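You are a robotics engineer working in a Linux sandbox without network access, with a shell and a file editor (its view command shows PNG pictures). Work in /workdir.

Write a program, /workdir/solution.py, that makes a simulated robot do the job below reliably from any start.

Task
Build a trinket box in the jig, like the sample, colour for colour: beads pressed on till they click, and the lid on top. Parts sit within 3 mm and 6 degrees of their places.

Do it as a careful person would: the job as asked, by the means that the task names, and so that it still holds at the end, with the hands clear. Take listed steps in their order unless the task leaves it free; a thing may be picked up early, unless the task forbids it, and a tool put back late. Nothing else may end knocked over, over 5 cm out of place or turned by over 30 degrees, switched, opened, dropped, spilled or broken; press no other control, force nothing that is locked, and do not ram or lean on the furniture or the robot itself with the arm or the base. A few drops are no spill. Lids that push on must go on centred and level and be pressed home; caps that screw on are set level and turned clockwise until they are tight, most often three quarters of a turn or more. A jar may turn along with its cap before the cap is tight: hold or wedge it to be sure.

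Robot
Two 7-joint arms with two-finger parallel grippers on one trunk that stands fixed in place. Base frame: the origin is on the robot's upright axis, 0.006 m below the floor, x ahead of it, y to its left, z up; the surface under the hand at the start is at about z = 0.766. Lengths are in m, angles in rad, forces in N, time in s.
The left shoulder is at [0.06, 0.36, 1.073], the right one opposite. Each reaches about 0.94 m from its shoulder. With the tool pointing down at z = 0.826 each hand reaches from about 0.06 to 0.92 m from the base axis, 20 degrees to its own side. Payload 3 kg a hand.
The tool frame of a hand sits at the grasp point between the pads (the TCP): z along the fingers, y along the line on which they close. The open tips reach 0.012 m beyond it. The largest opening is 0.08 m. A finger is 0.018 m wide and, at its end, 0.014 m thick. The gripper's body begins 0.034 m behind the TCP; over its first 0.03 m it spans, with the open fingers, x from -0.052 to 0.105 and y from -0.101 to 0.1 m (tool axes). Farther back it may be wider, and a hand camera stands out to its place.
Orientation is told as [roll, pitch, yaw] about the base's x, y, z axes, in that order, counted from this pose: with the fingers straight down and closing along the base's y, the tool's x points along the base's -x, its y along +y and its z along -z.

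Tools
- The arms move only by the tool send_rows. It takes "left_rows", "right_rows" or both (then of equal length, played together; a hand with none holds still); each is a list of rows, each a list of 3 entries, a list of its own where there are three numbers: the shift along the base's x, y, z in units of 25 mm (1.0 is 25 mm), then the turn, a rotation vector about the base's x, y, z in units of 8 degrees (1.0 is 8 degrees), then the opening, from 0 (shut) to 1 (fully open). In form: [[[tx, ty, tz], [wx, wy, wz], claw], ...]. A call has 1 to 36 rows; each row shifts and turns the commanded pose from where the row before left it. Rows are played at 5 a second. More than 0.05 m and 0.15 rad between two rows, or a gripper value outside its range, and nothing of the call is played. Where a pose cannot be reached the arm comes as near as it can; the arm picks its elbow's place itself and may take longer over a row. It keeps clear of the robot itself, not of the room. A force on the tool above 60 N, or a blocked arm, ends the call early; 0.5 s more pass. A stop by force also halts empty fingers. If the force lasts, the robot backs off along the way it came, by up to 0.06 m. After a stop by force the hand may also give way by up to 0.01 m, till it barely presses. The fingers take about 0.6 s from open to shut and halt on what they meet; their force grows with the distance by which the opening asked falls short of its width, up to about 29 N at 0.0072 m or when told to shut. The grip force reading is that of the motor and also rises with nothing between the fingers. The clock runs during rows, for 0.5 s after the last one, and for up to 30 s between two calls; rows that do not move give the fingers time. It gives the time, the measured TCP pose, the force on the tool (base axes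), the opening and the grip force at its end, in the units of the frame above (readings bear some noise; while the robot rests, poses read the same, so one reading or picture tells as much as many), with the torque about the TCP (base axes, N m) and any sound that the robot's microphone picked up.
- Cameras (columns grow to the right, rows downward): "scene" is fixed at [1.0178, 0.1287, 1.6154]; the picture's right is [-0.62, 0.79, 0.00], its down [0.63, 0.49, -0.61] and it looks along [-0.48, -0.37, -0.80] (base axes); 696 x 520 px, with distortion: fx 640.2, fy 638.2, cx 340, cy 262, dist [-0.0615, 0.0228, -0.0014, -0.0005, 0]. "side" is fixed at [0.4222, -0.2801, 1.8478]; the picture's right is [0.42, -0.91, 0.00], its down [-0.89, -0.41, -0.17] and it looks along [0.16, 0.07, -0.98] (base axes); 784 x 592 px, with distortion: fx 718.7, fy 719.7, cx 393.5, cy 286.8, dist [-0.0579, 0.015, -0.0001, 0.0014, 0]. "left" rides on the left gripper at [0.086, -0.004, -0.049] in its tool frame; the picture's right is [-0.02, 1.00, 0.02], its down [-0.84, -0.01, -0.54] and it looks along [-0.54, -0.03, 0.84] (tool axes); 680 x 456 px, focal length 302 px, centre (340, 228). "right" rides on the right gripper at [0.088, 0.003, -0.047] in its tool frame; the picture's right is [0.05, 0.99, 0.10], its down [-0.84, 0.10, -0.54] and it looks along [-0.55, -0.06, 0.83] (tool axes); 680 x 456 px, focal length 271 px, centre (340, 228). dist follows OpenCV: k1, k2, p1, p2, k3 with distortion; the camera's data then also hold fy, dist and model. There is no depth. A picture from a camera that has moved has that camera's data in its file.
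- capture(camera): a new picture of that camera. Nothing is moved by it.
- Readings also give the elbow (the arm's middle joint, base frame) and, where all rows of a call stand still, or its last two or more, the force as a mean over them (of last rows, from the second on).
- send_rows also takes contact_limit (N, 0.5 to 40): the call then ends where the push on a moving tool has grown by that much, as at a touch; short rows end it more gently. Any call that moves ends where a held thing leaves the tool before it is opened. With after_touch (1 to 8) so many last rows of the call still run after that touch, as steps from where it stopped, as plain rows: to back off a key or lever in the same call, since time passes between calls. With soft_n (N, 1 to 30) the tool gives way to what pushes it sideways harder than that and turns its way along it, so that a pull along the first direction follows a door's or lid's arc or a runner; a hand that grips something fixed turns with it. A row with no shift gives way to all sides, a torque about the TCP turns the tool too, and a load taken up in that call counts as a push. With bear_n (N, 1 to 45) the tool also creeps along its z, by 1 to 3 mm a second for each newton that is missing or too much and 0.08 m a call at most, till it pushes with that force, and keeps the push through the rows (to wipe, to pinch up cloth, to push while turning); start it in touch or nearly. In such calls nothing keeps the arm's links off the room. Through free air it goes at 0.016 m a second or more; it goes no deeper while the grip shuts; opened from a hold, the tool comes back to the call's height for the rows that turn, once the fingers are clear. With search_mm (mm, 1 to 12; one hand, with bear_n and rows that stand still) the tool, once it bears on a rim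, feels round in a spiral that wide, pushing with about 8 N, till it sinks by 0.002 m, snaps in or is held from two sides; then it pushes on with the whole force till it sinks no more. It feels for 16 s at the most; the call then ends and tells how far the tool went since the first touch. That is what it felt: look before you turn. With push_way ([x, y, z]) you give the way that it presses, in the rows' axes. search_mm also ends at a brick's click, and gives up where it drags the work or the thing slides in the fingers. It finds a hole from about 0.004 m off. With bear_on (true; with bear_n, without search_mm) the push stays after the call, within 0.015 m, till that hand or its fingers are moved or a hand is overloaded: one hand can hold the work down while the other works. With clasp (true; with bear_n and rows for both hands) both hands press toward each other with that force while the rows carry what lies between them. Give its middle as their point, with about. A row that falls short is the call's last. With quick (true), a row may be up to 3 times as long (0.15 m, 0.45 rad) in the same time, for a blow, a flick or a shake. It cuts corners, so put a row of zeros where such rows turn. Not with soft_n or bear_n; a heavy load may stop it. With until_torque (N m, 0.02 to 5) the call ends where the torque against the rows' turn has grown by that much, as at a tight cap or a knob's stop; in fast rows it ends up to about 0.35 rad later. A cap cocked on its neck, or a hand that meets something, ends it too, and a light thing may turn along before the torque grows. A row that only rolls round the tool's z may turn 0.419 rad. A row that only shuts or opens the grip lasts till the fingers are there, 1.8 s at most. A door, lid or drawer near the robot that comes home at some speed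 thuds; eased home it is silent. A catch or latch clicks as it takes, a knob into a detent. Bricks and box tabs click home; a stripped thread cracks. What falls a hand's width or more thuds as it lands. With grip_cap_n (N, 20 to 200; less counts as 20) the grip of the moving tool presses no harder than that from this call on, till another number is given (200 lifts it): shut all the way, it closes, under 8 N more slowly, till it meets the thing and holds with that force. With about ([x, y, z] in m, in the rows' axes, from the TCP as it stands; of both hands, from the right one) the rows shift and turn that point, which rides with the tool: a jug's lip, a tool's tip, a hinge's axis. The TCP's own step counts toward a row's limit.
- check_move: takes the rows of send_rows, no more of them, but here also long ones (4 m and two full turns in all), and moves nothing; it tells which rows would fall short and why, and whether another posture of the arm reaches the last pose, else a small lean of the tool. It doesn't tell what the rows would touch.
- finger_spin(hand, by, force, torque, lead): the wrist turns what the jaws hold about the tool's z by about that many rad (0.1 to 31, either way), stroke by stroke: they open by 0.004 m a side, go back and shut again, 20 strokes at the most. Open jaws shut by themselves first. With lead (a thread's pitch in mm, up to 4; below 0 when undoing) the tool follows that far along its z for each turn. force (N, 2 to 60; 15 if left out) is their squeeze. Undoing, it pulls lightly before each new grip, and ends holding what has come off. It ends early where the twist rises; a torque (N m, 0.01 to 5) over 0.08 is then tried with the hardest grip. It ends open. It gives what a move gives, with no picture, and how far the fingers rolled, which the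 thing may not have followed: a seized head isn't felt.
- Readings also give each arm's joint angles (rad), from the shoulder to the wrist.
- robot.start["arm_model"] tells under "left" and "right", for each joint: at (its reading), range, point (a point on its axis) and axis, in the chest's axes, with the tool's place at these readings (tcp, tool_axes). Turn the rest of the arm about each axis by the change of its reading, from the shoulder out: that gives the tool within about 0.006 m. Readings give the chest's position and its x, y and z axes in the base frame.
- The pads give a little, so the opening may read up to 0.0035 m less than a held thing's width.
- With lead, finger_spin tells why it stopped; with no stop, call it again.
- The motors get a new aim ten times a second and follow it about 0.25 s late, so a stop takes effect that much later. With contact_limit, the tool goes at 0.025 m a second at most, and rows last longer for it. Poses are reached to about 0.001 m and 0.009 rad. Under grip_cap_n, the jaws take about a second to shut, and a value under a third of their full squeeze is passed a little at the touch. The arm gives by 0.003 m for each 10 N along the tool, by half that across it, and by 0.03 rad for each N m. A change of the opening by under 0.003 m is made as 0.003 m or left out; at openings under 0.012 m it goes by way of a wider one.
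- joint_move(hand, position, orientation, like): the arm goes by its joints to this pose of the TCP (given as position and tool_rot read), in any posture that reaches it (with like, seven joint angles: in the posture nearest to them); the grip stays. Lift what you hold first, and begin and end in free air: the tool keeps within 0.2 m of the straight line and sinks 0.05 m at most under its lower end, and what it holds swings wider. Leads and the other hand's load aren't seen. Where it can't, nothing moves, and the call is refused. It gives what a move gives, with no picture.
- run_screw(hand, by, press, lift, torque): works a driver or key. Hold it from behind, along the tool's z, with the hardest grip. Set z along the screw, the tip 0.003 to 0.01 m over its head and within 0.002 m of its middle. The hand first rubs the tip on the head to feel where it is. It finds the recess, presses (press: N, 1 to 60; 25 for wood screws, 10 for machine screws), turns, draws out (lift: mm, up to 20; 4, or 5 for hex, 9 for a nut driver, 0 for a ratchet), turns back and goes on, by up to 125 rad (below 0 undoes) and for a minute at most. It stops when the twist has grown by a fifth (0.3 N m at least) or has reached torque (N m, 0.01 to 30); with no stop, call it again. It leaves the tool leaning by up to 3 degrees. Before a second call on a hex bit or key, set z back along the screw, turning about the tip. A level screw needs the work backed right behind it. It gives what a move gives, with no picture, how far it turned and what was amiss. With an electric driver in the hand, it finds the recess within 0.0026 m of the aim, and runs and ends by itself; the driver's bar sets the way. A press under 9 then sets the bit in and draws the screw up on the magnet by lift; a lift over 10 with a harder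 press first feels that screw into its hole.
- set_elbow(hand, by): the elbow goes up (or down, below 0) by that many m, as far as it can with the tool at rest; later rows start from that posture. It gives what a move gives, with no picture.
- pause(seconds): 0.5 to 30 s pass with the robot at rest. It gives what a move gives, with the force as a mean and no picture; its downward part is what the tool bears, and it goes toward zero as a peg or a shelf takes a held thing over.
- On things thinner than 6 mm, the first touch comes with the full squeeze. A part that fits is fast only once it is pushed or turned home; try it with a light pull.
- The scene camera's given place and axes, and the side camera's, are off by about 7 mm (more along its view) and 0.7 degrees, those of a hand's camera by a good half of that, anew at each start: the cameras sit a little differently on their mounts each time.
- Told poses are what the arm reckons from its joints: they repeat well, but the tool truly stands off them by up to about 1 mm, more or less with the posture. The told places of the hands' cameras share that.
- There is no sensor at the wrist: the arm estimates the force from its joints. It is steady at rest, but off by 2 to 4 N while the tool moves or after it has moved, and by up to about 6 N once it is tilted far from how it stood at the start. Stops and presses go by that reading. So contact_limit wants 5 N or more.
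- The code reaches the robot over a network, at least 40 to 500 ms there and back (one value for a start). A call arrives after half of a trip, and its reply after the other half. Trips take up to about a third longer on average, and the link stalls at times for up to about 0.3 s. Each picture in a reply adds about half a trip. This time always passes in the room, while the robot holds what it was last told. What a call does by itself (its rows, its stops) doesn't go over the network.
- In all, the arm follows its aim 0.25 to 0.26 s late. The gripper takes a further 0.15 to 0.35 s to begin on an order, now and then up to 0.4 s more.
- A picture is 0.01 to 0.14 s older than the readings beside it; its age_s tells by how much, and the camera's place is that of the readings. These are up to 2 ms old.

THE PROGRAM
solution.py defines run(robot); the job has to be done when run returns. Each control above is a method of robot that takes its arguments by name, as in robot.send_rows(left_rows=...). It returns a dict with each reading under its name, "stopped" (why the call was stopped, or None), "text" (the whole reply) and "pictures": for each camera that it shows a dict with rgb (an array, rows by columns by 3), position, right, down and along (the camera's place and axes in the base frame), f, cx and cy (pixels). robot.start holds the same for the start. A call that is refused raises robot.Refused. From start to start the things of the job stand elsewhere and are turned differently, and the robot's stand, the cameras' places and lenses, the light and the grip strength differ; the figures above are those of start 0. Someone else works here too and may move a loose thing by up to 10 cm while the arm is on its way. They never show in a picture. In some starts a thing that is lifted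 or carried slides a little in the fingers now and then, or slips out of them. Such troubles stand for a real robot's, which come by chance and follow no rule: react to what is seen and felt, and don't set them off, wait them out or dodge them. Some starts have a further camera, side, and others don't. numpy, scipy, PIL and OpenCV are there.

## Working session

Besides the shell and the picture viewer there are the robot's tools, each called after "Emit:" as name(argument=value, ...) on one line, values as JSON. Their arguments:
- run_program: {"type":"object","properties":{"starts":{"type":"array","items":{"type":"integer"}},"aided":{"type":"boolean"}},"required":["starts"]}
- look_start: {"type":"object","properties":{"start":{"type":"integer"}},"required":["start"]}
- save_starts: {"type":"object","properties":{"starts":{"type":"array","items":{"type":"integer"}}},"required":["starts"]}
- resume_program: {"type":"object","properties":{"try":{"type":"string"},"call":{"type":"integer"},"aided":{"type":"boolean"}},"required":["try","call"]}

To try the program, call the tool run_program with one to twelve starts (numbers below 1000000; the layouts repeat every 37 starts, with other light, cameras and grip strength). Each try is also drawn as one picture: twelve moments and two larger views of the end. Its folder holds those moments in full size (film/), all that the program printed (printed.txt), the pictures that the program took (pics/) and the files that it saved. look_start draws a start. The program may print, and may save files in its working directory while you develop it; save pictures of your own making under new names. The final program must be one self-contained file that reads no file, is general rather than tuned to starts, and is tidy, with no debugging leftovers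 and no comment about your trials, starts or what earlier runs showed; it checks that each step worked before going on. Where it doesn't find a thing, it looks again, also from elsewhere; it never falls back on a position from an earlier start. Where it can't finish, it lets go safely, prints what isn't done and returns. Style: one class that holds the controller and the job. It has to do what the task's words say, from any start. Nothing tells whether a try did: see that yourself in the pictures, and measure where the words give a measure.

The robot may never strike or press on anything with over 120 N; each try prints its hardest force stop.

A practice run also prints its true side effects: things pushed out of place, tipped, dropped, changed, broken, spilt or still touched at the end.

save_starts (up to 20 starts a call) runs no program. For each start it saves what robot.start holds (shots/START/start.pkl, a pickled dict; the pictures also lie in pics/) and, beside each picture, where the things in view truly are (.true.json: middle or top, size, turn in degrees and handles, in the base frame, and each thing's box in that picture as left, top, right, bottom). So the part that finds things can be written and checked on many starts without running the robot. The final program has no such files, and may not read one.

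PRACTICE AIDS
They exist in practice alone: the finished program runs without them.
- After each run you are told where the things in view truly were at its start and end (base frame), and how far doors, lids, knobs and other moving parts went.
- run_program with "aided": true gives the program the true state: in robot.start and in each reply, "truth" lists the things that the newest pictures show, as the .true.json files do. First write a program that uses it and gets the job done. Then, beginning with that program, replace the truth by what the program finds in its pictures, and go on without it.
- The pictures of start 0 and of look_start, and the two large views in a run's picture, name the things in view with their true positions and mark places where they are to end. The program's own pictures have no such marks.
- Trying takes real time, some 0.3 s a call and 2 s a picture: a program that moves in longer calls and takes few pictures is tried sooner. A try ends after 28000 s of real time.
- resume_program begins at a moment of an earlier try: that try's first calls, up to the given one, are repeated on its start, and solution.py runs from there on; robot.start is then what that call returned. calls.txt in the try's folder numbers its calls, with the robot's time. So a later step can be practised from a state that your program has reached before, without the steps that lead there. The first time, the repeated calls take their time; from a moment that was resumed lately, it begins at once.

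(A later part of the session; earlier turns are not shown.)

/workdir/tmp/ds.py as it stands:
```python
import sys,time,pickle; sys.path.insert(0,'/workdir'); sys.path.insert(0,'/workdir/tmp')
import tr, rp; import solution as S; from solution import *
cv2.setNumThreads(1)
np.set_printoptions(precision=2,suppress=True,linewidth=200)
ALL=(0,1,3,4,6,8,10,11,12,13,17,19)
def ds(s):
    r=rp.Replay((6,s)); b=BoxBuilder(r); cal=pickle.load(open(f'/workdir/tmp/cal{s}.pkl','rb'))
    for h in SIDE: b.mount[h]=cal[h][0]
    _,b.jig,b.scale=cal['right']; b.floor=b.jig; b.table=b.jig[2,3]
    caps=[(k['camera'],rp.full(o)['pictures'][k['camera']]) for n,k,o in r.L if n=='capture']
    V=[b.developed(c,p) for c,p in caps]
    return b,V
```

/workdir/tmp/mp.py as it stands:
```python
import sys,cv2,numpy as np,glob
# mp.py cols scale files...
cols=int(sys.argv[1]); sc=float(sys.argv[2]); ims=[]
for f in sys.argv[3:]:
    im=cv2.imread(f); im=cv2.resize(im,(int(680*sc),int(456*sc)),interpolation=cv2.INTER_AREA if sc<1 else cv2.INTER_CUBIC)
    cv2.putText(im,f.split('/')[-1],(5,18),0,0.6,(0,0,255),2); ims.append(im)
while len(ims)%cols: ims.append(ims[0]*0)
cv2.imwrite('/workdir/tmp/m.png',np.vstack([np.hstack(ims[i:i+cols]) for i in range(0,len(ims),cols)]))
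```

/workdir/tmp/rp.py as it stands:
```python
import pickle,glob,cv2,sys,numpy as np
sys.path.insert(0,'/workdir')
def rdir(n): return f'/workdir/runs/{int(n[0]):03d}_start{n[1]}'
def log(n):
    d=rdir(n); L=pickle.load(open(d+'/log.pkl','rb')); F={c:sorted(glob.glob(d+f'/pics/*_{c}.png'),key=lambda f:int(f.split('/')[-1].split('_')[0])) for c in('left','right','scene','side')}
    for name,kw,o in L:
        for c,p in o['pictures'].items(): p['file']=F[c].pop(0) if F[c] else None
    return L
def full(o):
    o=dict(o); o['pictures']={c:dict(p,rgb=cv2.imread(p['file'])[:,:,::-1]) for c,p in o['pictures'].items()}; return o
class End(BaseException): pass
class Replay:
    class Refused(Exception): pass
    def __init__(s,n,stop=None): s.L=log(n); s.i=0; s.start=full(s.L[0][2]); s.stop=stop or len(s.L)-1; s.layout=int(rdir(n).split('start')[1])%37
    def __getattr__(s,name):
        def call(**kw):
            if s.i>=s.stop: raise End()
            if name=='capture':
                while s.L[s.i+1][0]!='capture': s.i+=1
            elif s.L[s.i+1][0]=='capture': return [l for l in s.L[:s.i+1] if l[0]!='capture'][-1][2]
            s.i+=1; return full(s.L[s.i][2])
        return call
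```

Emit:
run_program(starts=[22,1,4])

```text
start 22: the program ran to its end; ended at 727 s after 350 calls; force stops 0; side effects: none; picture: runs/009_start22/film.png
truly, at the start (base frame, m): purple drilled bar middle [0.556, 0.005, 0.772], turned -106.0 degrees; purple drilled bar middle [0.648, -0.306, 0.772], turned -168.0 degrees; plain drilled bar middle [0.702, -0.063, 0.772], turned -160.0 degrees; plain drilled bar middle [0.648, -0.464, 0.772], turned -127.0 degrees; green drilled bar middle [0.66, 0.055, 0.772], turned -162.0 degrees; green drilled bar middle [0.66, -0.26, 0.772], turned -161.0 degrees; pink drilled bar middle [0.702, -0.35, 0.772], turned 159.0 degrees; pink drilled bar middle [0.65, 0.098, 0.772], turned -179.0 degrees; knobbed stick lid middle [0.776, -0.478, 0.781], turned 36.0 degrees; corner bead middle [0.588, -0.061, 0.774], turned -126.0 degrees; corner bead middle [0.556, -0.095, 0.774], turned -106.0 degrees; corner bead middle [0.701, 0.006, 0.774], turned 12.0 degrees; corner bead middle [0.571, -0.355, 0.774], turned -163.0 degrees; dowelled stick floor middle [0.719, -0.165, 0.803], turned -91.0 degrees
truly, at the end (base frame, m): purple drilled bar middle [0.672, -0.164, 0.789], turned -91.0 degrees; purple drilled bar middle [0.764, -0.166, 0.789], turned -91.0 degrees; plain drilled bar middle [0.717, -0.211, 0.801], turned -1.0 degrees; plain drilled bar middle [0.719, -0.119, 0.801], turned 179.0 degrees; green drilled bar middle [0.672, -0.164, 0.812], turned 89.0 degrees; green drilled bar middle [0.764, -0.166, 0.812], turned 89.0 degrees; pink drilled bar middle [0.717, -0.211, 0.824], turned -2.0 degrees; pink drilled bar middle [0.719, -0.119, 0.824], turned -1.0 degrees; knobbed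 stick lid middle [0.719, -0.165, 0.839], turned 88.0 degrees; corner bead middle [0.765, -0.119, 0.839], turned -38.0 degrees; corner bead middle [0.673, -0.117, 0.839], turned -110.0 degrees; corner bead middle [0.763, -0.212, 0.839], turned -40.0 degrees; corner bead middle [0.671, -0.21, 0.839], turned -159.0 degrees; cotton rag middle [0.699, 0.423, 0.767], its own corners [[0.541, 0.544, 0.768], [0.573, 0.286, 0.768], [0.837, 0.311, 0.767], [0.807, 0.568, 0.768]], 100% lying open
real 779 cpu 106

start 1: the program ran to its end; ended at 959 s after 367 calls; force stops 0; side effects: none; picture: runs/009_start1/film.png
truly, at the start (base frame, m): purple drilled bar middle [0.748, -0.034, 0.756], turned -12.0 degrees; purple drilled bar middle [0.737, -0.511, 0.756], turned -59.0 degrees; plain drilled bar middle [0.563, -0.375, 0.756], turned -170.0 degrees; plain drilled bar middle [0.601, -0.014, 0.756], turned 14.0 degrees; green drilled bar middle [0.748, -0.093, 0.756], turned -15.0 degrees; green drilled bar middle [0.576, -0.171, 0.756], turned 79.0 degrees; pink drilled bar middle [0.628, 0.024, 0.756], turned 14.0 degrees; pink drilled bar middle [0.639, -0.325, 0.756], turned 176.0 degrees; knobbed stick lid middle [0.606, -0.499, 0.764], turned -142.0 degrees; corner bead middle [0.664, -0.101, 0.758], turned 85.0 degrees; corner bead middle [0.661, -0.28, 0.758], turned -165.0 degrees; corner bead middle [0.545, -0.25, 0.758], turned -132.0 degrees; corner bead middle [0.549, -0.138, 0.758], turned -171.0 degrees; dowelled stick floor middle [0.708, -0.196, 0.786], turned -96.0 degrees; sample trinket box middle [0.707, 0.149, 0.795], turned -99.0 degrees; cotton rag middle [0.745, 0.391, 0.751], its own corners [[0.601, 0.527, 0.752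], [0.607, 0.267, 0.752], [0.872, 0.266, 0.751], [0.867, 0.525, 0.752]], 100% lying open
truly, at the end (base frame, m): purple drilled bar middle [0.753, -0.199, 0.773], turned 85.0 degrees; purple drilled bar middle [0.663, -0.191, 0.773], turned -95.0 degrees; plain drilled bar middle [0.704, -0.24, 0.784], turned 175.0 degrees; plain drilled bar middle [0.712, -0.15, 0.784], turned 175.0 degrees; green drilled bar middle [0.753, -0.199, 0.795], turned -95.0 degrees; green drilled bar middle [0.663, -0.191, 0.795], turned 86.0 degrees; pink drilled bar middle [0.705, -0.24, 0.807], turned -5.0 degrees; pink drilled bar middle [0.712, -0.15, 0.807], turned -5.0 degrees; knobbed stick lid middle [0.707, -0.195, 0.822], turned -95.0 degrees; corner bead middle [0.749, -0.244, 0.823], turned 4.0 degrees; corner bead middle [0.757, -0.154, 0.823], turned -18.0 degrees; corner bead middle [0.659, -0.236, 0.823], turned -145.0 degrees; corner bead middle [0.667, -0.146, 0.823], turned -176.0 degrees
0 the fingers missed the bar
real 1014 cpu 181

start 4: the program ran to its end; ended at 306 s after 97 calls; force stops 0; side effects: none; picture: runs/009_start4/film.png
truly, at the start (base frame, m): purple drilled bar middle [0.887, -0.316, 0.764], turned -102.0 degrees; purple drilled bar middle [0.846, -0.389, 0.764], turned -84.0 degrees; plain drilled bar middle [0.781, 0.031, 0.764], turned 65.0 degrees; plain drilled bar middle [0.829, 0.094, 0.764], turned -19.0 degrees; green drilled bar middle [0.665, -0.013, 0.764], turned -157.0 degrees; green drilled bar middle [0.75, 0.138, 0.764], turned 4.0 degrees; pink drilled bar middle [0.82, -0.219, 0.764], turned -173.0 degrees; pink drilled bar middle [0.746, -0.458, 0.764], turned 134.0 degrees; knobbed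 stick lid middle [0.706, -0.256, 0.772], turned -94.0 degrees; corner bead middle [0.712, 0.098, 0.766], turned -170.0 degrees; corner bead middle [0.656, -0.075, 0.766], turned 103.0 degrees; corner bead middle [0.711, -0.166, 0.766], turned -26.0 degrees; corner bead middle [0.619, 0.119, 0.766], turned -51.0 degrees; sample trinket box middle [0.751, 0.242, 0.803], turned -83.0 degrees
truly, at the end (base frame, m): purple drilled bar middle [0.85, -0.091, 0.781], turned -86.0 degrees; purple drilled bar middle [0.941, -0.07, 0.768], turned 140.0 degrees; plain drilled bar middle [0.781, 0.031, 0.764], turned 65.0 degrees; plain drilled bar middle [0.829, 0.094, 0.764], turned -19.0 degrees; green drilled bar middle [0.665, -0.013, 0.764], turned -157.0 degrees; green drilled bar middle [0.75, 0.138, 0.764], turned 4.0 degrees; pink drilled bar middle [0.82, -0.219, 0.764], turned -173.0 degrees; pink drilled bar middle [0.746, -0.458, 0.764], turned 134.0 degrees; knobbed stick lid middle [0.706, -0.256, 0.772], turned -94.0 degrees; corner bead middle [0.712, 0.098, 0.766], turned -170.0 degrees; corner bead middle [0.656, -0.075, 0.766], turned 103.0 degrees; corner bead middle [0.711, -0.166, 0.766], turned -26.0 degrees; corner bead middle [0.619, 0.119, 0.766], turned -51.0 degrees; cotton rag middle [0.735, 0.489, 0.759], its own corners [[0.568, 0.597, 0.76], [0.621, 0.342, 0.761], [0.882, 0.39, 0.759], [0.83, 0.644, 0.761]], 100% lying open
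0 the right arm was stopped: stopped in row 27 (right hand): the held thing left the tool; the commanded pose is now the measured one
not done 1
real 295 cpu 90
```

```bash
cd /workdir
cp -r src tmp/src_v1; cut -c1-200 runs/009_start22/dbg.txt | sed -n '1,36p'; echo ...; grep -n "plan bead" runs/009_start22/dbg.txt | head -3; awk '/plan bead None 8/,/plan bead None 9/' runs/009_start22/dbg.txt | cut -c1-200; tail -16 runs/009_start22/dbg.txt | cut -c1-200
```

```text
[13] calib left 0.7701 [3.2377, -2.4947, 7.3745, -0.1949, 0.0447, 0.1568, -0.7326, -3.5897, -5.5247, -0.2307, -0.0105] [-0.0263, -0.1911, 0.3584, -0.0427, 0.0003, 0.0872, -0.0885, -0.0194, -0.0112, -0
[15] aim off [0.7, 1.3, -1.5] [0.0, 0.0, -0.3]
[22] sample 0.7986 [0.7106, 0.1836, 0.7682] [[1.0, 0.0, 0.0, 0.0], [0.0, 0.0, 0.0, 0.0], [0.0, 0.0, 1.0, 0.0], [0.0, 0.0, 0.0, 0.0]]
[24] sample 0.7986 [0.7106, 0.1836, 0.7682] [[1.0, 0.0, 0.0, 0.0], [0.0, 1.0, 0.0, 0.0], [0.0, 0.0, 1.0, 0.0], [0.0, 0.0, 0.0, 1.0]]
[37] calib right 0.8423 [2.8867, -3.0237, 3.5195, -0.6079, 0.361, -0.6106, 1.1792, -4.1607, -5.0353, 0.5793, 0.0049] [-0.0483, -0.8026, 1.1651, -0.1419, 0.125, -0.6854, -0.0103, -0.0746, 0.0115, 0.700
[38] aim off [-0.1, 1.3, -0.2] [-0.2, 0.2, 0.1]
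[43] ['purple', 'plain', 'green', 'pink'] [('lid', None), ('bar', 'purple'), ('bar', 'pink'), ('bar', 'green'), ('bar', 'plain'), ('bead', None), ('bar', 'plain'), ('bead', None), ('bar', 'pink'), ('b
[43] plan bar purple 0 bar right (0, 2, 19, 0) 0.7 [0.6461, -0.3056] direct
[46] gap 0.0126 tool err [0.4216, 0.8736, 1.6035]
[47] aim off [0.3, 0.6, 1.2] [-0.3, 0.2, -0.1]
[49] aim off [1.0, -0.5, 1.0] [0.0, 0.2, 0.4]
[50] in hand 0.88 [-1.43, -0.61, -0.15] [0.03, -0.44, 0.12]
[50] floor 0.82 [0.17, -0.36, 0.5] 0.03
[52] in hand 0.86 [-0.07, 0.02, 0.1] [0.03, 0.01, -0.01]
[52] floor 0.84 [0.28, 0.04, 0.25] -0.04
[52] hover off [-0.5, 0.2, 0.12]
[54] entered 0.4 [-1.8, 2.0, 2.3] None
[55] in hand 0.88 [-0.06, 0.01, 0.06] [-0.0, 0.11, 0.01]
[55] floor 0.86 [0.25, 0.14, -0.12] -0.1
[56] lowered -0.2 [-0.5, -0.2, 0.8] None
[60] plan bar purple 1 bar right (0, 2, 8, 0) 0.0 [0.5566, 0.0067] direct
[62] plan bar purple 1 bar right (0, 2, 8, 0) 0.0 [0.5558, 0.004] direct
[65] gap 0.0126 tool err [0.1133, 0.5418, 1.2401]
[66] aim off [0.5, 0.4, 1.9] [-0.3, 0.1, -0.2]
[68] in hand 0.86 [0.77, 0.14, -0.13] [0.08, -0.54, 0.11]
[68] floor 0.84 [-0.29, 0.43, -0.09] -0.09
[70] in hand 0.85 [-0.01, 0.01, 0.01] [0.0, 0.0, 0.03]
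[70] floor 0.8 [-0.18, -0.4, 0.03] -0.02
[70] hover off [-0.19, 0.59, -0.18]
[72] entered -0.6 [-0.2, -0.4, 1.7] None
[73] in hand 0.82 [-0.13, 0.02, 0.13] [-0.01, 0.1, -0.04]
[73] floor 0.8 [-0.36, -0.17, 0.16] 0.0
[74] lowered -1.3 [0.5, 0.4, 1.9] None
[78] plan bar plain 2 bar right (0, 2, 8, 0) 1.3 [0.7019, -0.0634] direct
[80] plan bar plain 2 bar right (0, 2, 8, 0) 1.7 [0.7013, -0.0638] direct
[83] gap 0.0126 tool err [0.4809, -0.5695, 0.394]
...
115:[186] plan bead None 8 bead right (20, 2.5, 0, 0) 0.0 [0.5878, -0.0628] direct
116:[188] plan bead None 8 bead right (20, 2.5, 0, 0) 0.0 [0.5872, -0.0609] direct
139:[220] plan bead None 9 bead right (20, 2.5, 0, 0) 0.0 [0.7012, 0.0067] direct
[186] plan bead None 8 bead right (20, 2.5, 0, 0) 0.0 [0.5878, -0.0628] direct
[188] plan bead None 8 bead right (20, 2.5, 0, 0) 0.0 [0.5872, -0.0609] direct
[191] gap 0.0153 tool err [0.3626, 0.3629, 0.3827]
[194] in hand 0.56 [0.14, 0.42, 0.09] [-0.0, 0.0, -0.0]
[194] floor 0.68 [0.81, -0.32, -0.37] -0.18
[196] in hand 0.54 [-0.05, 0.03, 0.14] [-0.0, 0.0, -0.0]
[196] floor 0.67 [-0.3, 0.01, -0.1] 0.01
[196] hover off [0.69, -0.08, 0.89]
[198] entered -0.4 [1.7, 1.7, 1.6] None
[199] in hand 0.51 [-0.38, -0.25, -0.01] [0.0, -0.0, -0.0]
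[199] floor 0.63 [0.49, 0.36, -0.05] 0.39
[200] lowered 2.3 [0.7, -0.9, 5.1] None
[206] press 8 [0.0, -0.2, 7.5] [2.6, -0.1, 1.9] None []
[207] press 6 [0.0, -0.0, 5.7] [1.7, 0.9, 2.1] None []
[208] press 4 [0.0, 0.3, 3.6] [1.7, 0.1, 2.8] None []
[209] press 2 [-0.2, 0.1, 1.8] [1.1, 0.5, 2.2] None []
[210] press 0 [0.1, 0.4, 1.4] [1.1, 0.6, 4.5] None []
[211] press -2 [0.2, 0.7, 0.9] [1.6, 1.4, 5.8] None []
[212] press -4 [0.3, 1.5, -0.2] [1.9, 0.9, 4.1] None []
[213] press -6 [0.4, 1.3, -0.6] [0.4, 1.5, 8.9] None []
[214] press -8 [0.7, 1.5, -0.8] [1.3, 2.5, 11.3] None []
[215] press -10 [1.4, 1.9, -1.0] [0.4, 1.9, 14.0] None []
[216] press -12 [1.8, 2.3, -1.3] [-0.8, 1.5, 17.3] None []
[217] press -14 [1.8, 2.3, -1.4] [-0.1, 1.6, 20.3] None []
[220] plan bead None 9 bead right (20, 2.5, 0, 0) 0.0 [0.7012, 0.0067] direct
[324] press -8 [2.9, -0.2, -0.4] [2.1, -1.1, 12.8] None []
[325] press -10 [3.6, 0.2, -0.8] [2.3, -1.1, 17.1] None []
[326] press -12 [3.2, -0.0, -2.2] [2.6, -2.5, 18.3] None []
[327] press -14 [3.7, -0.0, -2.6] [2.4, -1.4, 21.8] None []
[330] plan lid None 12 lid right (10, 14, 0, 0) 0.0 [0.7756, -0.4786] direct
[332] plan lid None 12 lid right (10, 14, 0, 0) 0.0 [0.7757, -0.479] direct
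[335] gap 0.016 tool err [-0.2596, 0.2738, 0.6953]
[338] in hand 0.76 [0.53, 0.44, -0.25] [0.08, -0.27, 0.06]
[338] floor 0.67 [-0.96, -1.31, -0.19] -1.16
[340] in hand 0.74 [-0.85, 0.29, 0.63] [0.4, 0.33, -0.08]
[340] floor 0.6 [-0.03, -0.34, 1.21] 0.15
[340] hover off [0.18, 0.03, -0.19]
[342] entered 0.5 [1.1, -1.0, 2.1] None
[343] in hand 0.82 [0.51, -0.22, -0.45] [-0.41, -0.22, 0.04]
[343] floor 0.6 [0.77, 0.24, -0.45] -0.21
[344] lowered 0.2 [-0.8, -0.5, 1.9] None
```

View /workdir/runs/009_start22/film.png

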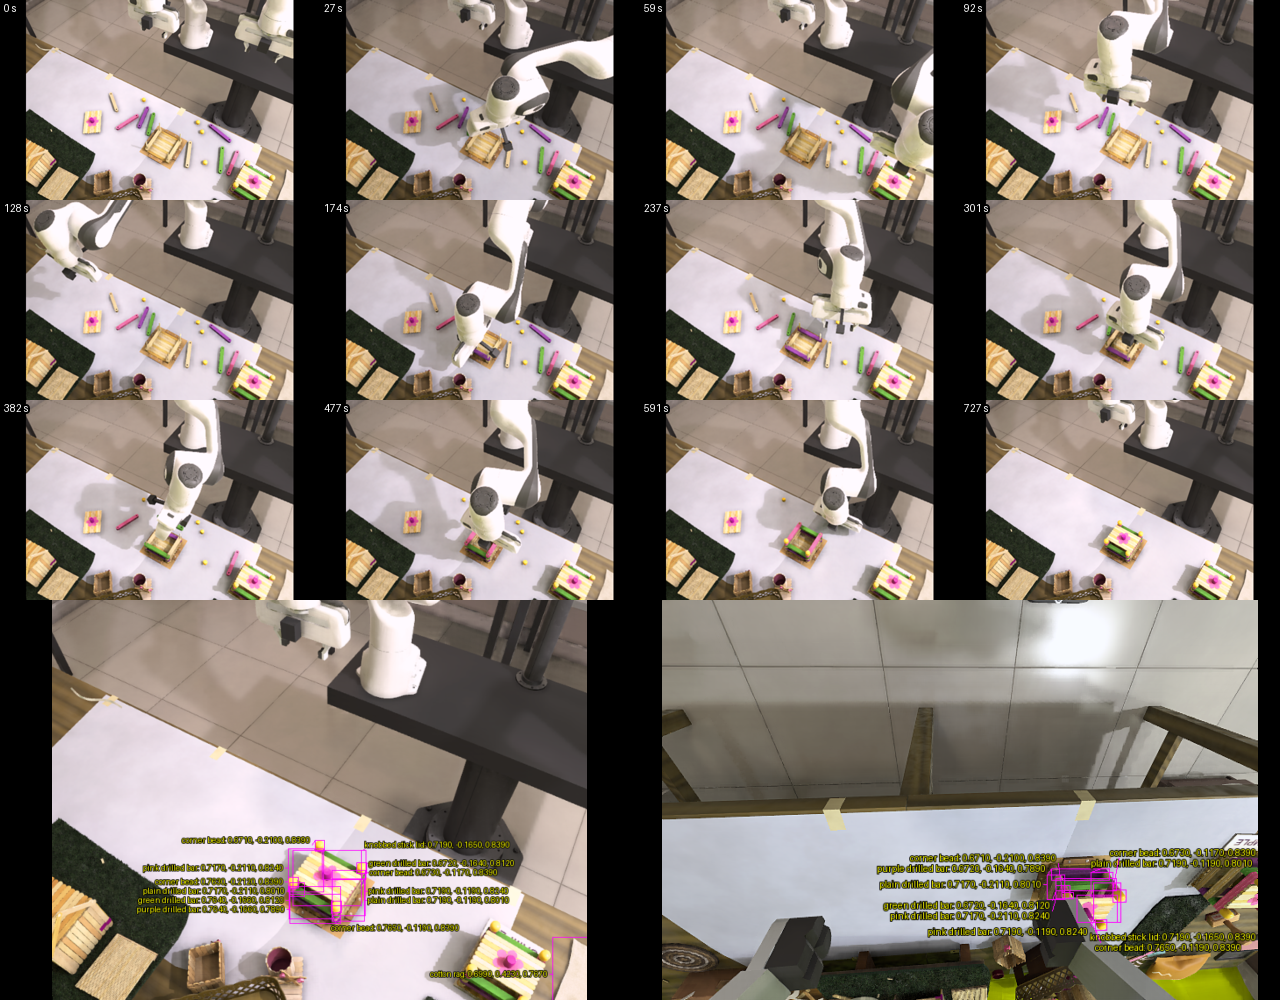

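```bash
cd /workdir && cat > tmp/snd.py <<'EOF'
from ds import *
run=int(sys.argv[1])
for s in map(int,sys.argv[2:]):
    L=rp.log((run,s)); base=set(L[1][2])
    for i,(n,k,o) in enumerate(L):
        extra={a:o[a] for a in set(o)-base if a!='arm_model'}
        if i and (extra or o.get('stopped')): print(s,i,n,round(o.get('clock',0)),extra,(o.get('stopped') or '')[:150])
EOF
python3 tmp/snd.py 9 22 1 4; python3 - <<'EOF'
import sys; sys.path.insert(0,'/workdir/tmp')
import rp
L=rp.log((9,22)); print(L[200][2]['text']); print(list(L[200][2]))
EOF
cut -c1-170 runs/009_start4/dbg.txt | tail -32; grep -n "MISHAP" -B6 -A4 runs/009_start1/dbg.txt | cut -c1-170
```

```text
22 2 send_rows 6 {"left joints allow a turn about the tool's z of": [4.887, -1.047]} 
22 3 capture 0 {'taken': ''} 
22 4 send_rows 13 {"left joints allow a turn about the tool's z of": [3.84, -2.094]} 
22 5 capture 0 {'taken': ''} 
22 6 send_rows 17 {"left joints allow a turn about the tool's z of": [3.84, -2.094]} 
22 7 send_rows 20 {"left joints allow a turn about the tool's z of": [3.665, -2.094]} 
22 8 capture 0 {'taken': ''} 
22 9 send_rows 27 {"left joints allow a turn about the tool's z of": [2.094, -3.84]} 
22 10 capture 0 {'taken': ''} 
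22 11 send_rows 31 {"left joints allow a turn about the tool's z of": [2.094, -3.84]} 
22 12 send_rows 36 {"left joints allow a turn about the tool's z of": [1.571, -5.76]} 
22 13 capture 0 {'taken': ''} 
22 14 send_rows 47 {"left joints allow a turn about the tool's z of": [4.363, -1.396]} 
22 15 send_rows 48 {"left joints allow a turn about the tool's z of": [4.363, -1.396]} 
22 16 capture 0 {'taken': ''} 
22 17 send_rows 53 {"left joints allow a turn about the tool's z of": [4.363, -1.745]} 
22 18 capture 0 {'taken': ''} 
22 19 send_rows 59 {"left joints allow a turn about the tool's z of": [4.189, -2.094]} 
22 20 capture 0 {'taken': ''} 
22 21 send_rows 66 {"left joints allow a turn about the tool's z of": [4.538, -2.443]} 
22 22 capture 0 {'taken': ''} 
22 23 send_rows 70 {"left joints allow a turn about the tool's z of": [5.934, -0.524]} 
22 24 capture 0 {'taken': ''} 
22 25 send_rows 75 {"left joints allow a turn about the tool's z of": [4.363, -3.142]} 
22 27 capture 0 {'taken': ''} 
22 29 capture 0 {'taken': ''} 
22 32 capture 0 {'taken': ''} 
22 34 capture 0 {'taken': ''} 
22 37 capture 0 {'taken': ''} 
22 39 capture 0 {'taken': ''} 
22 41 capture 0 {'taken': ''} 
22 43 capture 0 {'taken': ''} 
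22 50 capture 0 {'taken': ''} 
22 52 capture 0 {'taken': ''} 
22 55 capture 0 {'taken': ''} 
22 60 capture 0 {'taken': ''} 
22 62 capture 0 {'taken': ''} 
22 68 capture 0 {'taken': ''} 
22 70 capture 0 {'taken': ''} 
22 73 capture 0 {'taken': ''} 
22 78 capture 0 {'taken': ''} 
22 80 capture 0 {'taken': ''} 
22 86 capture 0 {'taken': ''} 
22 88 capture 0 {'taken': ''} 
22 91 capture 0 {'taken': ''} 
22 96 capture 0 {'taken': ''} 
22 98 capture 0 {'taken': ''} 
22 104 capture 0 {'taken': ''} 
22 106 capture 0 {'taken': ''} 
22 109 capture 0 {'taken': ''} 
22 114 capture 0 {'taken': ''} 
22 116 capture 0 {'taken': ''} 
22 122 capture 0 {'taken': ''} 
22 124 capture 0 {'taken': ''} 
22 127 capture 0 {'taken': ''} 
22 132 capture 0 {'taken': ''} 
22 134 capture 0 {'taken': ''} 
22 140 capture 0 {'taken': ''} 
22 142 capture 0 {'taken': ''} 
22 145 capture 0 {'taken': ''} 
22 150 capture 0 {'taken': ''} 
22 152 capture 0 {'taken': ''} 
22 158 capture 0 {'taken': ''} 
22 160 capture 0 {'taken': ''} 
22 163 capture 0 {'taken': ''} 
22 168 capture 0 {'taken': ''} 
22 170 capture 0 {'taken': ''} 
22 176 capture 0 {'taken': ''} 
22 178 capture 0 {'taken': ''} 
22 181 capture 0 {'taken': ''} 
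22 186 capture 0 {'taken': ''} 
22 188 capture 0 {'taken': ''} 
22 194 capture 0 {'taken': ''} 
22 196 capture 0 {'taken': ''} 
22 199 capture 0 {'taken': ''} 
22 203 capture 0 {'taken': ''} 
22 213 send_rows 521 {'heard': 'snap'} 
22 220 capture 0 {'taken': ''} 
22 222 capture 0 {'taken': ''} 
22 228 capture 0 {'taken': ''} 
22 230 capture 0 {'taken': ''} 
22 233 capture 0 {'taken': ''} 
22 237 capture 0 {'taken': ''} 
22 248 send_rows 573 {'heard': 'snap'} 
22 254 capture 0 {'taken': ''} 
22 256 capture 0 {'taken': ''} 
22 262 capture 0 {'taken': ''} 
22 264 capture 0 {'taken': ''} 
22 266 capture 0 {'taken': ''} 
22 268 capture 0 {'taken': ''} 
22 270 send_rows 609 {'stopped in row 6 (right hand)': "the force on the tool changed by as much as was asked; the commanded pose now lies on the row's line, as far along as the tool got"} stopped in row 6 (right hand): the force on the tool changed by as much as was asked; the commanded pose now lies on the row's line, as far along as t
22 271 capture 0 {'taken': ''} 
22 272 send_rows 610 {'stopped in row 4 (right hand)': "the force on the tool changed by as much as was asked; the commanded pose now lies on the row's line, as far along as the tool got"} stopped in row 4 (right hand): the force on the tool changed by as much as was asked; the commanded pose now lies on the row's line, as far along as t
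22 275 capture 0 {'taken': ''} 
22 289 send_rows 628 {'heard': 'snap'} 
22 292 capture 0 {'taken': ''} 
22 294 capture 0 {'taken': ''} 
22 300 capture 0 {'taken': ''} 
22 302 capture 0 {'taken': ''} 
22 304 capture 0 {'taken': ''} 
22 306 capture 0 {'taken': ''} 
22 309 capture 0 {'taken': ''} 
22 310 send_rows 664 {'stopped in row 4 (right hand)': "the force on the tool changed by as much as was asked; the commanded pose now lies on the row's line, as far along as the tool got"} stopped in row 4 (right hand): the force on the tool changed by as much as was asked; the commanded pose now lies on the row's line, as far along as t
22 313 capture 0 {'taken': ''} 
22 326 send_rows 681 {'heard': 'snap'} 
22 330 capture 0 {'taken': ''} 
22 332 capture 0 {'taken': ''} 
22 338 capture 0 {'taken': ''} 
22 340 capture 0 {'taken': ''} 
22 343 capture 0 {'taken': ''} 
22 348 capture 0 {'taken': ''} 
22 350 send_rows 727 {"left joints allow a turn about the tool's z of": [4.363, -3.142]} 
1 2 send_rows 8 {"left joints allow a turn about the tool's z of": [4.887, -1.047]} 
1 3 capture 0 {'taken': ''} 
1 4 send_rows 15 {"left joints allow a turn about the tool's z of": [3.84, -2.094]} 
1 5 capture 0 {'taken': ''} 
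1 6 send_rows 20 {"left joints allow a turn about the tool's z of": [3.84, -2.094]} 
1 7 send_rows 22 {"left joints allow a turn about the tool's z of": [3.84, -2.094]} 
1 8 capture 0 {'taken': ''} 
1 9 send_rows 30 {"left joints allow a turn about the tool's z of": [2.094, -3.84]} 
1 10 capture 0 {'taken': ''} 
1 11 send_rows 35 {"left joints allow a turn about the tool's z of": [2.094, -3.84]} 
1 12 send_rows 40 {"left joints allow a turn about the tool's z of": [1.571, -5.585]} 
1 13 capture 0 {'taken': ''} 
1 14 send_rows 52 {"left joints allow a turn about the tool's z of": [4.363, -1.571]} 
1 15 send_rows 53 {"left joints allow a turn about the tool's z of": [4.363, -1.571]} 
1 16 capture 0 {'taken': ''} 
1 17 send_rows 59 {"left joints allow a turn about the tool's z of": [4.363, -1.745]} 
1 18 capture 0 {'taken': ''} 
1 19 send_rows 66 {"left joints allow a turn about the tool's z of": [4.189, -1.92]} 
1 20 capture 0 {'taken': ''} 
1 21 send_rows 74 {"left joints allow a turn about the tool's z of": [4.538, -2.443]} 
1 22 capture 0 {'taken': ''} 
1 23 send_rows 79 {"left joints allow a turn about the tool's z of": [5.934, -0.524]} 
1 24 capture 0 {'taken': ''} 
1 25 send_rows 85 {"left joints allow a turn about the tool's z of": [4.363, -3.142]} 
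1 27 capture 0 {'taken': ''} 
1 29 capture 0 {'taken': ''} 
1 32 capture 0 {'taken': ''} 
1 34 capture 0 {'taken': ''} 
1 37 capture 0 {'taken': ''} 
1 39 capture 0 {'taken': ''} 
1 41 capture 0 {'taken': ''} 
1 43 capture 0 {'taken': ''} 
1 50 capture 0 {'taken': ''} 
1 52 capture 0 {'taken': ''} 
1 54 capture 0 {'taken': ''} 
1 56 send_rows 203 {"left joints allow a turn about the tool's z of": [4.363, -1.571]} 
1 57 capture 0 {'taken': ''} 
1 58 send_rows 209 {"left joints allow a turn about the tool's z of": [4.189, -1.745]} 
1 59 capture 0 {'taken': ''} 
1 60 send_rows 215 {"left joints allow a turn about the tool's z of": [4.014, -2.094]} 
1 61 capture 0 {'taken': ''} 
1 62 send_rows 230 {"left joints allow a turn about the tool's z of": [4.363, -3.142]} 
1 69 capture 0 {'taken': ''} 
1 71 capture 0 {'taken': ''} 
1 73 capture 0 {'taken': ''} 
1 76 capture 0 {'taken': ''} 
1 81 capture 0 {'taken': ''} 
1 83 capture 0 {'taken': ''} 
1 89 capture 0 {'taken': ''} 
1 91 capture 0 {'taken': ''} 
1 94 capture 0 {'taken': ''} 
1 95 send_rows 334 {'stopped in row 12 (right hand)': "the force on the tool changed by as much as was asked; the commanded pose now lies on the row's line, as far along as the tool got"} stopped in row 12 (right hand): the force on the tool changed by as much as was asked; the commanded pose now lies on the row's line, as far along as 
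1 99 capture 0 {'taken': ''} 
1 101 capture 0 {'taken': ''} 
1 107 capture 0 {'taken': ''} 
1 109 capture 0 {'taken': ''} 
1 112 capture 0 {'taken': ''} 
1 117 capture 0 {'taken': ''} 
1 119 capture 0 {'taken': ''} 
1 125 capture 0 {'taken': ''} 
1 127 capture 0 {'taken': ''} 
1 130 capture 0 {'taken': ''} 
1 135 capture 0 {'taken': ''} 
1 137 capture 0 {'taken': ''} 
1 143 capture 0 {'taken': ''} 
1 145 capture 0 {'taken': ''} 
1 148 capture 0 {'taken': ''} 
1 153 capture 0 {'taken': ''} 
1 155 capture 0 {'taken': ''} 
1 161 capture 0 {'taken': ''} 
1 163 capture 0 {'taken': ''} 
1 166 capture 0 {'taken': ''} 
1 171 capture 0 {'taken': ''} 
1 173 capture 0 {'taken': ''} 
1 179 capture 0 {'taken': ''} 
1 181 capture 0 {'taken': ''} 
1 184 capture 0 {'taken': ''} 
1 189 capture 0 {'taken': ''} 
1 191 capture 0 {'taken': ''} 
1 197 capture 0 {'taken': ''} 
1 199 capture 0 {'taken': ''} 
1 201 capture 0 {'taken': ''} 
1 204 capture 0 {'taken': ''} 
1 209 capture 0 {'taken': ''} 
1 211 capture 0 {'taken': ''} 
1 217 capture 0 {'taken': ''} 
1 219 capture 0 {'taken': ''} 
1 222 capture 0 {'taken': ''} 
1 223 send_rows 700 {'stopped in row 4 (right hand)': "the force on the tool changed by as much as was asked; the commanded pose now lies on the row's line, as far along as the tool got"} stopped in row 4 (right hand): the force on the tool changed by as much as was asked; the commanded pose now lies on the row's line, as far along as t
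1 226 capture 0 {'taken': ''} 
1 243 capture 0 {'taken': ''} 
1 245 capture 0 {'taken': ''} 
1 251 capture 0 {'taken': ''} 
1 253 capture 0 {'taken': ''} 
1 255 capture 0 {'taken': ''} 
1 258 capture 0 {'taken': ''} 
1 259 send_rows 764 {'stopped in row 4 (right hand)': "the force on the tool changed by as much as was asked; the commanded pose now lies on the row's line, as far along as the tool got"} stopped in row 4 (right hand): the force on the tool changed by as much as was asked; the commanded pose now lies on the row's line, as far along as t
1 262 capture 0 {'taken': ''} 
1 279 capture 0 {'taken': ''} 
1 281 capture 0 {'taken': ''} 
1 287 capture 0 {'taken': ''} 
1 289 capture 0 {'taken': ''} 
1 292 capture 0 {'taken': ''} 
1 293 send_rows 826 {'stopped in row 4 (right hand)': "the force on the tool changed by as much as was asked; the commanded pose now lies on the row's line, as far along as the tool got"} stopped in row 4 (right hand): the force on the tool changed by as much as was asked; the commanded pose now lies on the row's line, as far along as t
1 296 capture 0 {'taken': ''} 
1 313 capture 0 {'taken': ''} 
1 315 capture 0 {'taken': ''} 
1 321 capture 0 {'taken': ''} 
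1 323 capture 0 {'taken': ''} 
1 326 capture 0 {'taken': ''} 
1 327 send_rows 886 {'stopped in row 2 (right hand)': "the force on the tool changed by as much as was asked; the commanded pose now lies on the row's line, as far along as the tool got"} stopped in row 2 (right hand): the force on the tool changed by as much as was asked; the commanded pose now lies on the row's line, as far along as t
1 330 capture 0 {'taken': ''} 
1 347 capture 0 {'taken': ''} 
1 349 capture 0 {'taken': ''} 
1 355 capture 0 {'taken': ''} 
1 357 capture 0 {'taken': ''} 
1 360 capture 0 {'taken': ''} 
1 365 capture 0 {'taken': ''} 
1 367 send_rows 959 {"left joints allow a turn about the tool's z of": [4.363, -3.142]} 
4 2 send_rows 7 {"left joints allow a turn about the tool's z of": [4.887, -1.047]} 
4 3 capture 0 {'taken': ''} 
4 4 send_rows 14 {"left joints allow a turn about the tool's z of": [3.84, -2.094]} 
4 5 capture 0 {'taken': ''} 
4 6 send_rows 18 {"left joints allow a turn about the tool's z of": [3.84, -2.094]} 
4 7 send_rows 20 {"left joints allow a turn about the tool's z of": [3.84, -2.094]} 
4 8 capture 0 {'taken': ''} 
4 9 send_rows 28 {"left joints allow a turn about the tool's z of": [2.094, -3.84]} 
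4 10 capture 0 {'taken': ''} 
4 11 send_rows 32 {"left joints allow a turn about the tool's z of": [2.094, -3.84]} 
4 12 send_rows 36 {"left joints allow a turn about the tool's z of": [1.396, -5.585]} 
4 13 capture 0 {'taken': ''} 
4 14 send_rows 47 {"left joints allow a turn about the tool's z of": [4.363, -1.396]} 
4 15 send_rows 48 {"left joints allow a turn about the tool's z of": [4.363, -1.396]} 
4 16 capture 0 {'taken': ''} 
4 17 send_rows 54 {"left joints allow a turn about the tool's z of": [4.189, -1.571]} 
4 18 capture 0 {'taken': ''} 
4 19 send_rows 60 {"left joints allow a turn about the tool's z of": [4.189, -1.92]} 
4 20 capture 0 {'taken': ''} 
4 21 send_rows 67 {"left joints allow a turn about the tool's z of": [4.538, -2.269]} 
4 22 capture 0 {'taken': ''} 
4 23 send_rows 72 {"left joints allow a turn about the tool's z of": [5.934, -0.175]} 
4 24 capture 0 {'taken': ''} 
4 25 send_rows 77 {"left joints allow a turn about the tool's z of": [4.363, -3.142]} 
4 27 capture 0 {'taken': ''} 
4 29 capture 0 {'taken': ''} 
4 32 capture 0 {'taken': ''} 
4 34 capture 0 {'taken': ''} 
4 37 capture 0 {'taken': ''} 
4 40 capture 0 {'taken': ''} 
4 42 capture 0 {'taken': ''} 
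4 44 capture 0 {'taken': ''} 
4 49 send_rows 158 {'stopped in row 27 (right hand)': 'the held thing left the tool; the commanded pose is now the measured one'} stopped in row 27 (right hand): the held thing left the tool; the commanded pose is now the measured one
4 51 capture 0 {'taken': ''} 
4 53 capture 0 {'taken': ''} 
4 55 capture 0 {'taken': ''} 
4 57 send_rows 184 {"left joints allow a turn about the tool's z of": [4.363, -1.571]} 
4 58 capture 0 {'taken': ''} 
4 59 send_rows 190 {"left joints allow a turn about the tool's z of": [4.189, -1.745]} 
4 60 capture 0 {'taken': ''} 
4 61 send_rows 195 {"left joints allow a turn about the tool's z of": [4.014, -2.094]} 
4 62 capture 0 {'taken': ''} 
4 63 send_rows 204 {"left joints allow a turn about the tool's z of": [4.363, -3.142]} 
4 65 capture 0 {'taken': ''} 
4 67 capture 0 {'taken': ''} 
4 74 capture 0 {'taken': ''} 
4 79 capture 0 {'taken': ''} 
4 86 capture 0 {'taken': ''} 
4 88 capture 0 {'taken': ''} 
4 91 capture 0 {'taken': ''} 
4 95 capture 0 {'taken': ''} 
4 97 send_rows 306 {"left joints allow a turn about the tool's z of": [4.363, -3.142]} 
clock: 507.1
left_position: [0.3807, 0.4197, 1.0365]
left_tool_rot: [-0.006, 0.002, 0.0]
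left_ft_force: [-0.3, 0.9, -0.2]
left_torque: [-0.22, 0.1, -0.15]
left_finger_gap: 0.0799
left_finger_force: 0.2
left_joint angles: [0.476, -0.82, -0.639, 2.761, -0.492, 1.145, 0.227]
left_elbow: [-0.083, 0.4891, 1.3368]
right_position: [0.7659, -0.1186, 0.8478]
right_tool_rot: [-0.002, 0.351, 1.302]
right_ft_force: [0.7, -0.9, 5.1]
right_torque: [0.15, 0.25, -0.07]
right_finger_gap: 0.0153
right_finger_force: 47.7
right_joint angles: [0.377, 1.094, 0.042, 0.901, -0.318, 1.381, -0.805]
right_elbow: [0.355, -0.2398, 1.145]
right joints allow a turn about the tool's z of: [3.142, -2.967]
chest position: [-0.0001, -0.0, 1.073]
chest axes: [[1.0, 0.0, 0.0001], [0.0, 1.0, 0.0], [-0.0001, 0.0, 1.0]]
['stopped', 'text', 'clock', 'left_position', 'left_tool_rot', 'left_ft_force', 'left_torque', 'left_finger_gap', 'left_finger_force', 'left_joint angles', 'left_elbow', 'right_position', 'right_tool_rot', 'right_ft_force', 'right_torque', 'right_finger_gap', 'right_finger_force', 'right_joint angles', 'right_elbow', "right joints allow a turn about the tool's z of", 'chest position', 'chest axes', 'pictures']
[13] calib left 0.8526 [3.7909, -2.2391, 5.8543, -0.3874, -0.1851, 0.2093, -2.174, -2.661, 3.6857, -0.2938, -0.0416] [0.4211, -0.4215, 0.151, -0.1123, -0.1053, 0.0651, -0
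[15] aim off [1.2, 0.2, -0.2] [-0.1, 0.0, 0.2]
[22] sample 0.8461 [0.7705, 0.2454, 0.7601] [[1.0, 0.0, 0.0, 0.0], [0.0, 0.0, 0.0, 0.0], [0.0, 0.0, 1.0, 0.0], [0.0, 0.0, 0.0, 0.0]]
[24] sample 0.8461 [0.7705, 0.2454, 0.7601] [[1.0, 0.0, 0.0, 0.0], [0.0, 1.0, 0.0, 0.0], [0.0, 0.0, 1.0, 0.0], [0.0, 0.0, 0.0, 1.0]]
[37] calib right 0.8696 [2.9082, 3.2942, 7.9587, -0.2939, -0.2472, 0.1191, -4.2654, -1.9471, -8.0925, -0.1612, -0.0007] [0.1163, -0.2392, 0.3359, -0.0514, -0.0395, 0.0107
[41] aim off [0.9, -0.3, 0.7] [-0.0, 0.1, 0.1]
[44] ['purple', 'plain', 'green', 'pink'] [('lid', None), ('bar', 'purple'), ('bar', 'pink'), ('bar', 'purple'), ('bar', 'pink'), ('bead', None), ('bead', None), ('bar', 
[44] plan bar purple 0 bar right (10, 2, 8, 0) 0.6 [0.8464, -0.389] direct
[47] gap 0.012 tool err [-0.7215, 0.0277, 0.2673]
[49] MISHAP the right arm was stopped: stopped in row 27 (right hand): the held thing left the tool; the commanded pose is now the measured one
[62] plan bar purple 0 bar right (0, 2, 8, 0) 6.0 [0.8191, -0.2196] relay
[65] plan bar purple 0 bar right (38, 2, 8, 0) 11.1 [0.8865, -0.3161] relay
[66] aim off [1.4, -0.4, -0.6] [-0.0, 0.0, -0.0]
[67] plan bar purple 0 bar right (38, 2, 8, 0) 11.1 [0.8869, -0.3162] relay
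[70] gap 0.012 tool err [-0.1955, 0.1901, 0.6791]
[73] aim off [1.6, 0.6, 0.4] [0.2, 0.1, 0.0]
[74] in hand 0.91 [-2.67, 0.24, 0.15] [-0.03, -1.59, -0.58]
[77] aim off [-1.0, 0.5, 0.6] [-0.3, -0.1, 0.2]
[77] plan bar purple 0 bar right (10, 2, 8, 0) 0.0 [0.8178, -0.3241] direct
[79] plan bar purple 0 bar right (10, 2, 8, 0) 0.0 [0.8156, -0.3234] direct
[82] gap 0.012 tool err [-0.175, 0.444, 0.4611]
[86] in hand 0.91 [-0.31, -0.01, -0.09] [0.0, -0.78, -0.12]
[86] floor 0.86 [0.54, 0.22, 0.64] -0.13
[88] in hand 0.91 [0.0, 0.0, 0.02] [-0.0, 0.02, -0.02]
[88] floor 0.85 [0.11, 0.06, 0.13] 0.02
[88] hover off [0.25, -0.53, 0.2]
[90] entered 0.9 [-0.1, -1.2, 0.9] None
[91] in hand 0.91 [-0.01, 0.0, 0.02] [-0.02, 0.01, -0.01]
[91] floor 0.86 [0.14, -0.18, -0.1] -0.07
[95] no plan
3-[24] sample 0.8096 [0.7255, 0.146, 0.7521] [[1.0, 0.0, 0.0, 0.0], [0.0, 1.0, 0.0, 0.0], [0.0, 0.0, 1.0, 0.0], [0.0, 0.0, 0.0, 1.0]]
4-[37] calib right 0.8461 [0.2811, -4.5865, -0.0681, -0.5303, 0.1212, -0.5374, 2.6646, -0.0313, -0.481, 0.5081, -0.0001] [0.0218, -0.3022, 0.4817, -0.0676, 0.082, -0.5796
5-[38] aim off [0.8, -1.6, -1.0] [0.2, -0.0, 0.1]
6-[43] ['purple', 'plain', 'green', 'pink'] [('lid', None), ('bar', 'purple'), ('bar', 'pink'), ('bead', None), ('bar', 'green'), ('bar', 'green'), ('bead', None), ('bar'
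7-[43] plan bar purple 0 bar right (0, 2, 19, 0) 0.0 [0.7377, -0.5111] direct
8-[46] gap 0.0 tool err [-0.2952, 0.058, 0.1268]
9:[47] MISHAP the fingers missed the bar
10-[61] plan bar purple 0 bar right (0, 2, 19, 0) 0.0 [0.7492, -0.0338] direct
11-[65] gap 0.012 tool err [1.1208, 0.7039, 0.2369]
12-[66] aim off [1.3, 0.0, 0.3] [-0.1, 0.3, -0.2]
13-[69] in hand 0.89 [1.26, -0.86, -0.16] [0.0, -0.62, -0.16]
```

```bash
cd /workdir && cat > tmp/snd.py <<'EOF'
from ds import *
run=int(sys.argv[1])
for s in map(int,sys.argv[2:]):
    print(s,[(i,o['heard']) for i,(n,k,o) in enumerate(rp.log((run,s))) if 'heard' in o])
EOF
awk '/plan bead None 10/,/plan bead None 11/' runs/009_start22/dbg.txt | cut -c1-90 | grep -v "press [2468]"; awk '/plan bead None 8/,/plan lid/' runs/009_start1/dbg.txt | grep -E "entered|lowered|press (0|-14)" | cut -c1-70; grep -E "^ *(264|268|271|275)\b" runs/009_start22/calls.txt | cut -c1-100; python3 - <<'EOF'
import sys,os; sys.path.insert(0,'/workdir/tmp')
import rp
L=rp.log((9,22)); M=rp.log((9,4))
F=[list(L[i][2]['pictures'].values())[0]['file'] for i in (52,55,268,271,275,343)]+[list(M[i][2]['pictures'].values())[0]['file'] for i in (51,91,95)]
os.system('python3 tmp/mp.py 3 0.75 '+' '.join(F))
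EOF
```

```text
[254] plan bead None 10 bead right (20, 2.5, 0, 0) 0.0 [0.5553, -0.0952] direct
[256] plan bead None 10 bead right (20, 2.5, 0, 0) 0.0 [0.5551, -0.0954] direct
[259] gap 0.0153 tool err [-0.46, -0.1208, 0.9878]
[262] in hand 0.43 [0.08, 0.32, 0.27] [-0.0, 0.0, 0.0]
[262] floor 0.63 [0.74, 0.39, -0.76] -0.29
[264] in hand 0.49 [-0.8, 0.15, 0.29] [-0.0, 0.0, -0.0]
[264] floor 0.57 [0.26, -0.23, -0.23] 0.04
[264] hover off [-0.78, 0.76, 1.38]
[266] in hand 0.46 [-1.03, -0.16, -0.07] [0.0, -0.0, -0.0]
[266] floor 0.58 [-0.2, 0.19, -0.06] 0.02
[266] hover off [-1.2, -0.35, 0.16]
[268] in hand 0.42 [-0.04, 0.03, 0.06] [0.0, -0.0, 0.0]
[268] floor 0.57 [0.16, -0.01, 0.12] 0.01
[268] hover off [-0.59, 0.31, 0.3]
[270] entered 6.5 [0.5, -2.5, -0.1] stopped in row 6 (right hand): the force on the tool c
[271] in hand 0.54 [-0.1, -0.37, 0.17] [0.0, -0.0, 0.0]
[271] floor 0.56 [0.6, -0.01, -0.01] -0.21
[272] lowered 3.2 [0.9, -1.4, 3.1] stopped in row 4 (right hand): the force on the tool ch
[282] press 0 [0.7, -0.6, 2.1] [0.6, -0.2, 7.0] None []
[283] press -2 [1.2, -0.9, 1.6] [1.0, -0.1, 10.2] None []
[284] press -4 [2.0, -0.4, 0.9] [2.0, -0.4, 12.1] None []
[285] press -6 [2.7, -1.0, 0.4] [2.8, 0.2, 13.2] None []
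[286] press -8 [3.3, -0.6, -0.2] [2.5, -0.1, 15.2] None []
[287] press -10 [3.6, -0.5, -0.5] [2.2, -0.2, 19.3] None []
[288] press -12 [4.1, -0.4, -1.0] [2.0, -0.8, 20.5] None []
[289] press -14 [5.0, 0.0, -1.7] [1.6, -1.0, 24.1] None []
[292] plan bead None 11 bead right (20, 2.5, 0, 0) 0.0 [0.5697, -0.3557] direct
[221] entered 0.9 [1.1, 1.2, 2.1] None
[223] lowered 4.8 [-0.2, 0.8, 1.3] stopped in row 4 (right hand): the 
[233] press 0 [0.9, 0.3, 2.1] [-1.2, 1.3, 5.8] None []
[240] press -14 [2.4, 1.4, -0.1] [-3.5, 2.0, 23.0] None []
[257] entered 0.8 [-0.4, 2.1, 3.3] None
[259] lowered 5.0 [-0.4, 2.2, 2.7] stopped in row 4 (right hand): the 
[269] press 0 [0.8, -0.1, 1.6] [-1.7, 0.1, 5.9] None []
[276] press -14 [3.9, -0.1, -0.7] [-2.7, -1.6, 25.3] None []
[291] entered 0.9 [-1.7, 2.3, 3.0] None
[293] lowered 4.5 [-1.7, 1.1, 0.1] stopped in row 4 (right hand): the 
[303] press 0 [0.5, 0.0, 2.0] [-2.0, 1.1, 3.5] None []
[310] press -14 [2.9, 0.6, -0.1] [-3.1, -1.4, 28.1] None []
[325] entered 1.0 [-0.6, 1.3, 3.2] None
[327] lowered 5.0 [0.5, 2.5, 1.5] stopped in row 2 (right hand): the f
[337] press 0 [1.0, 0.1, 1.4] [0.9, 2.8, 3.2] None []
[344] press -14 [3.6, 0.6, -1.1] [-2.0, 0.6, 25.8] None []
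264 601.4 s capture
268 605.5 s capture
271 608.8 s capture
275 613.6 s capture
```

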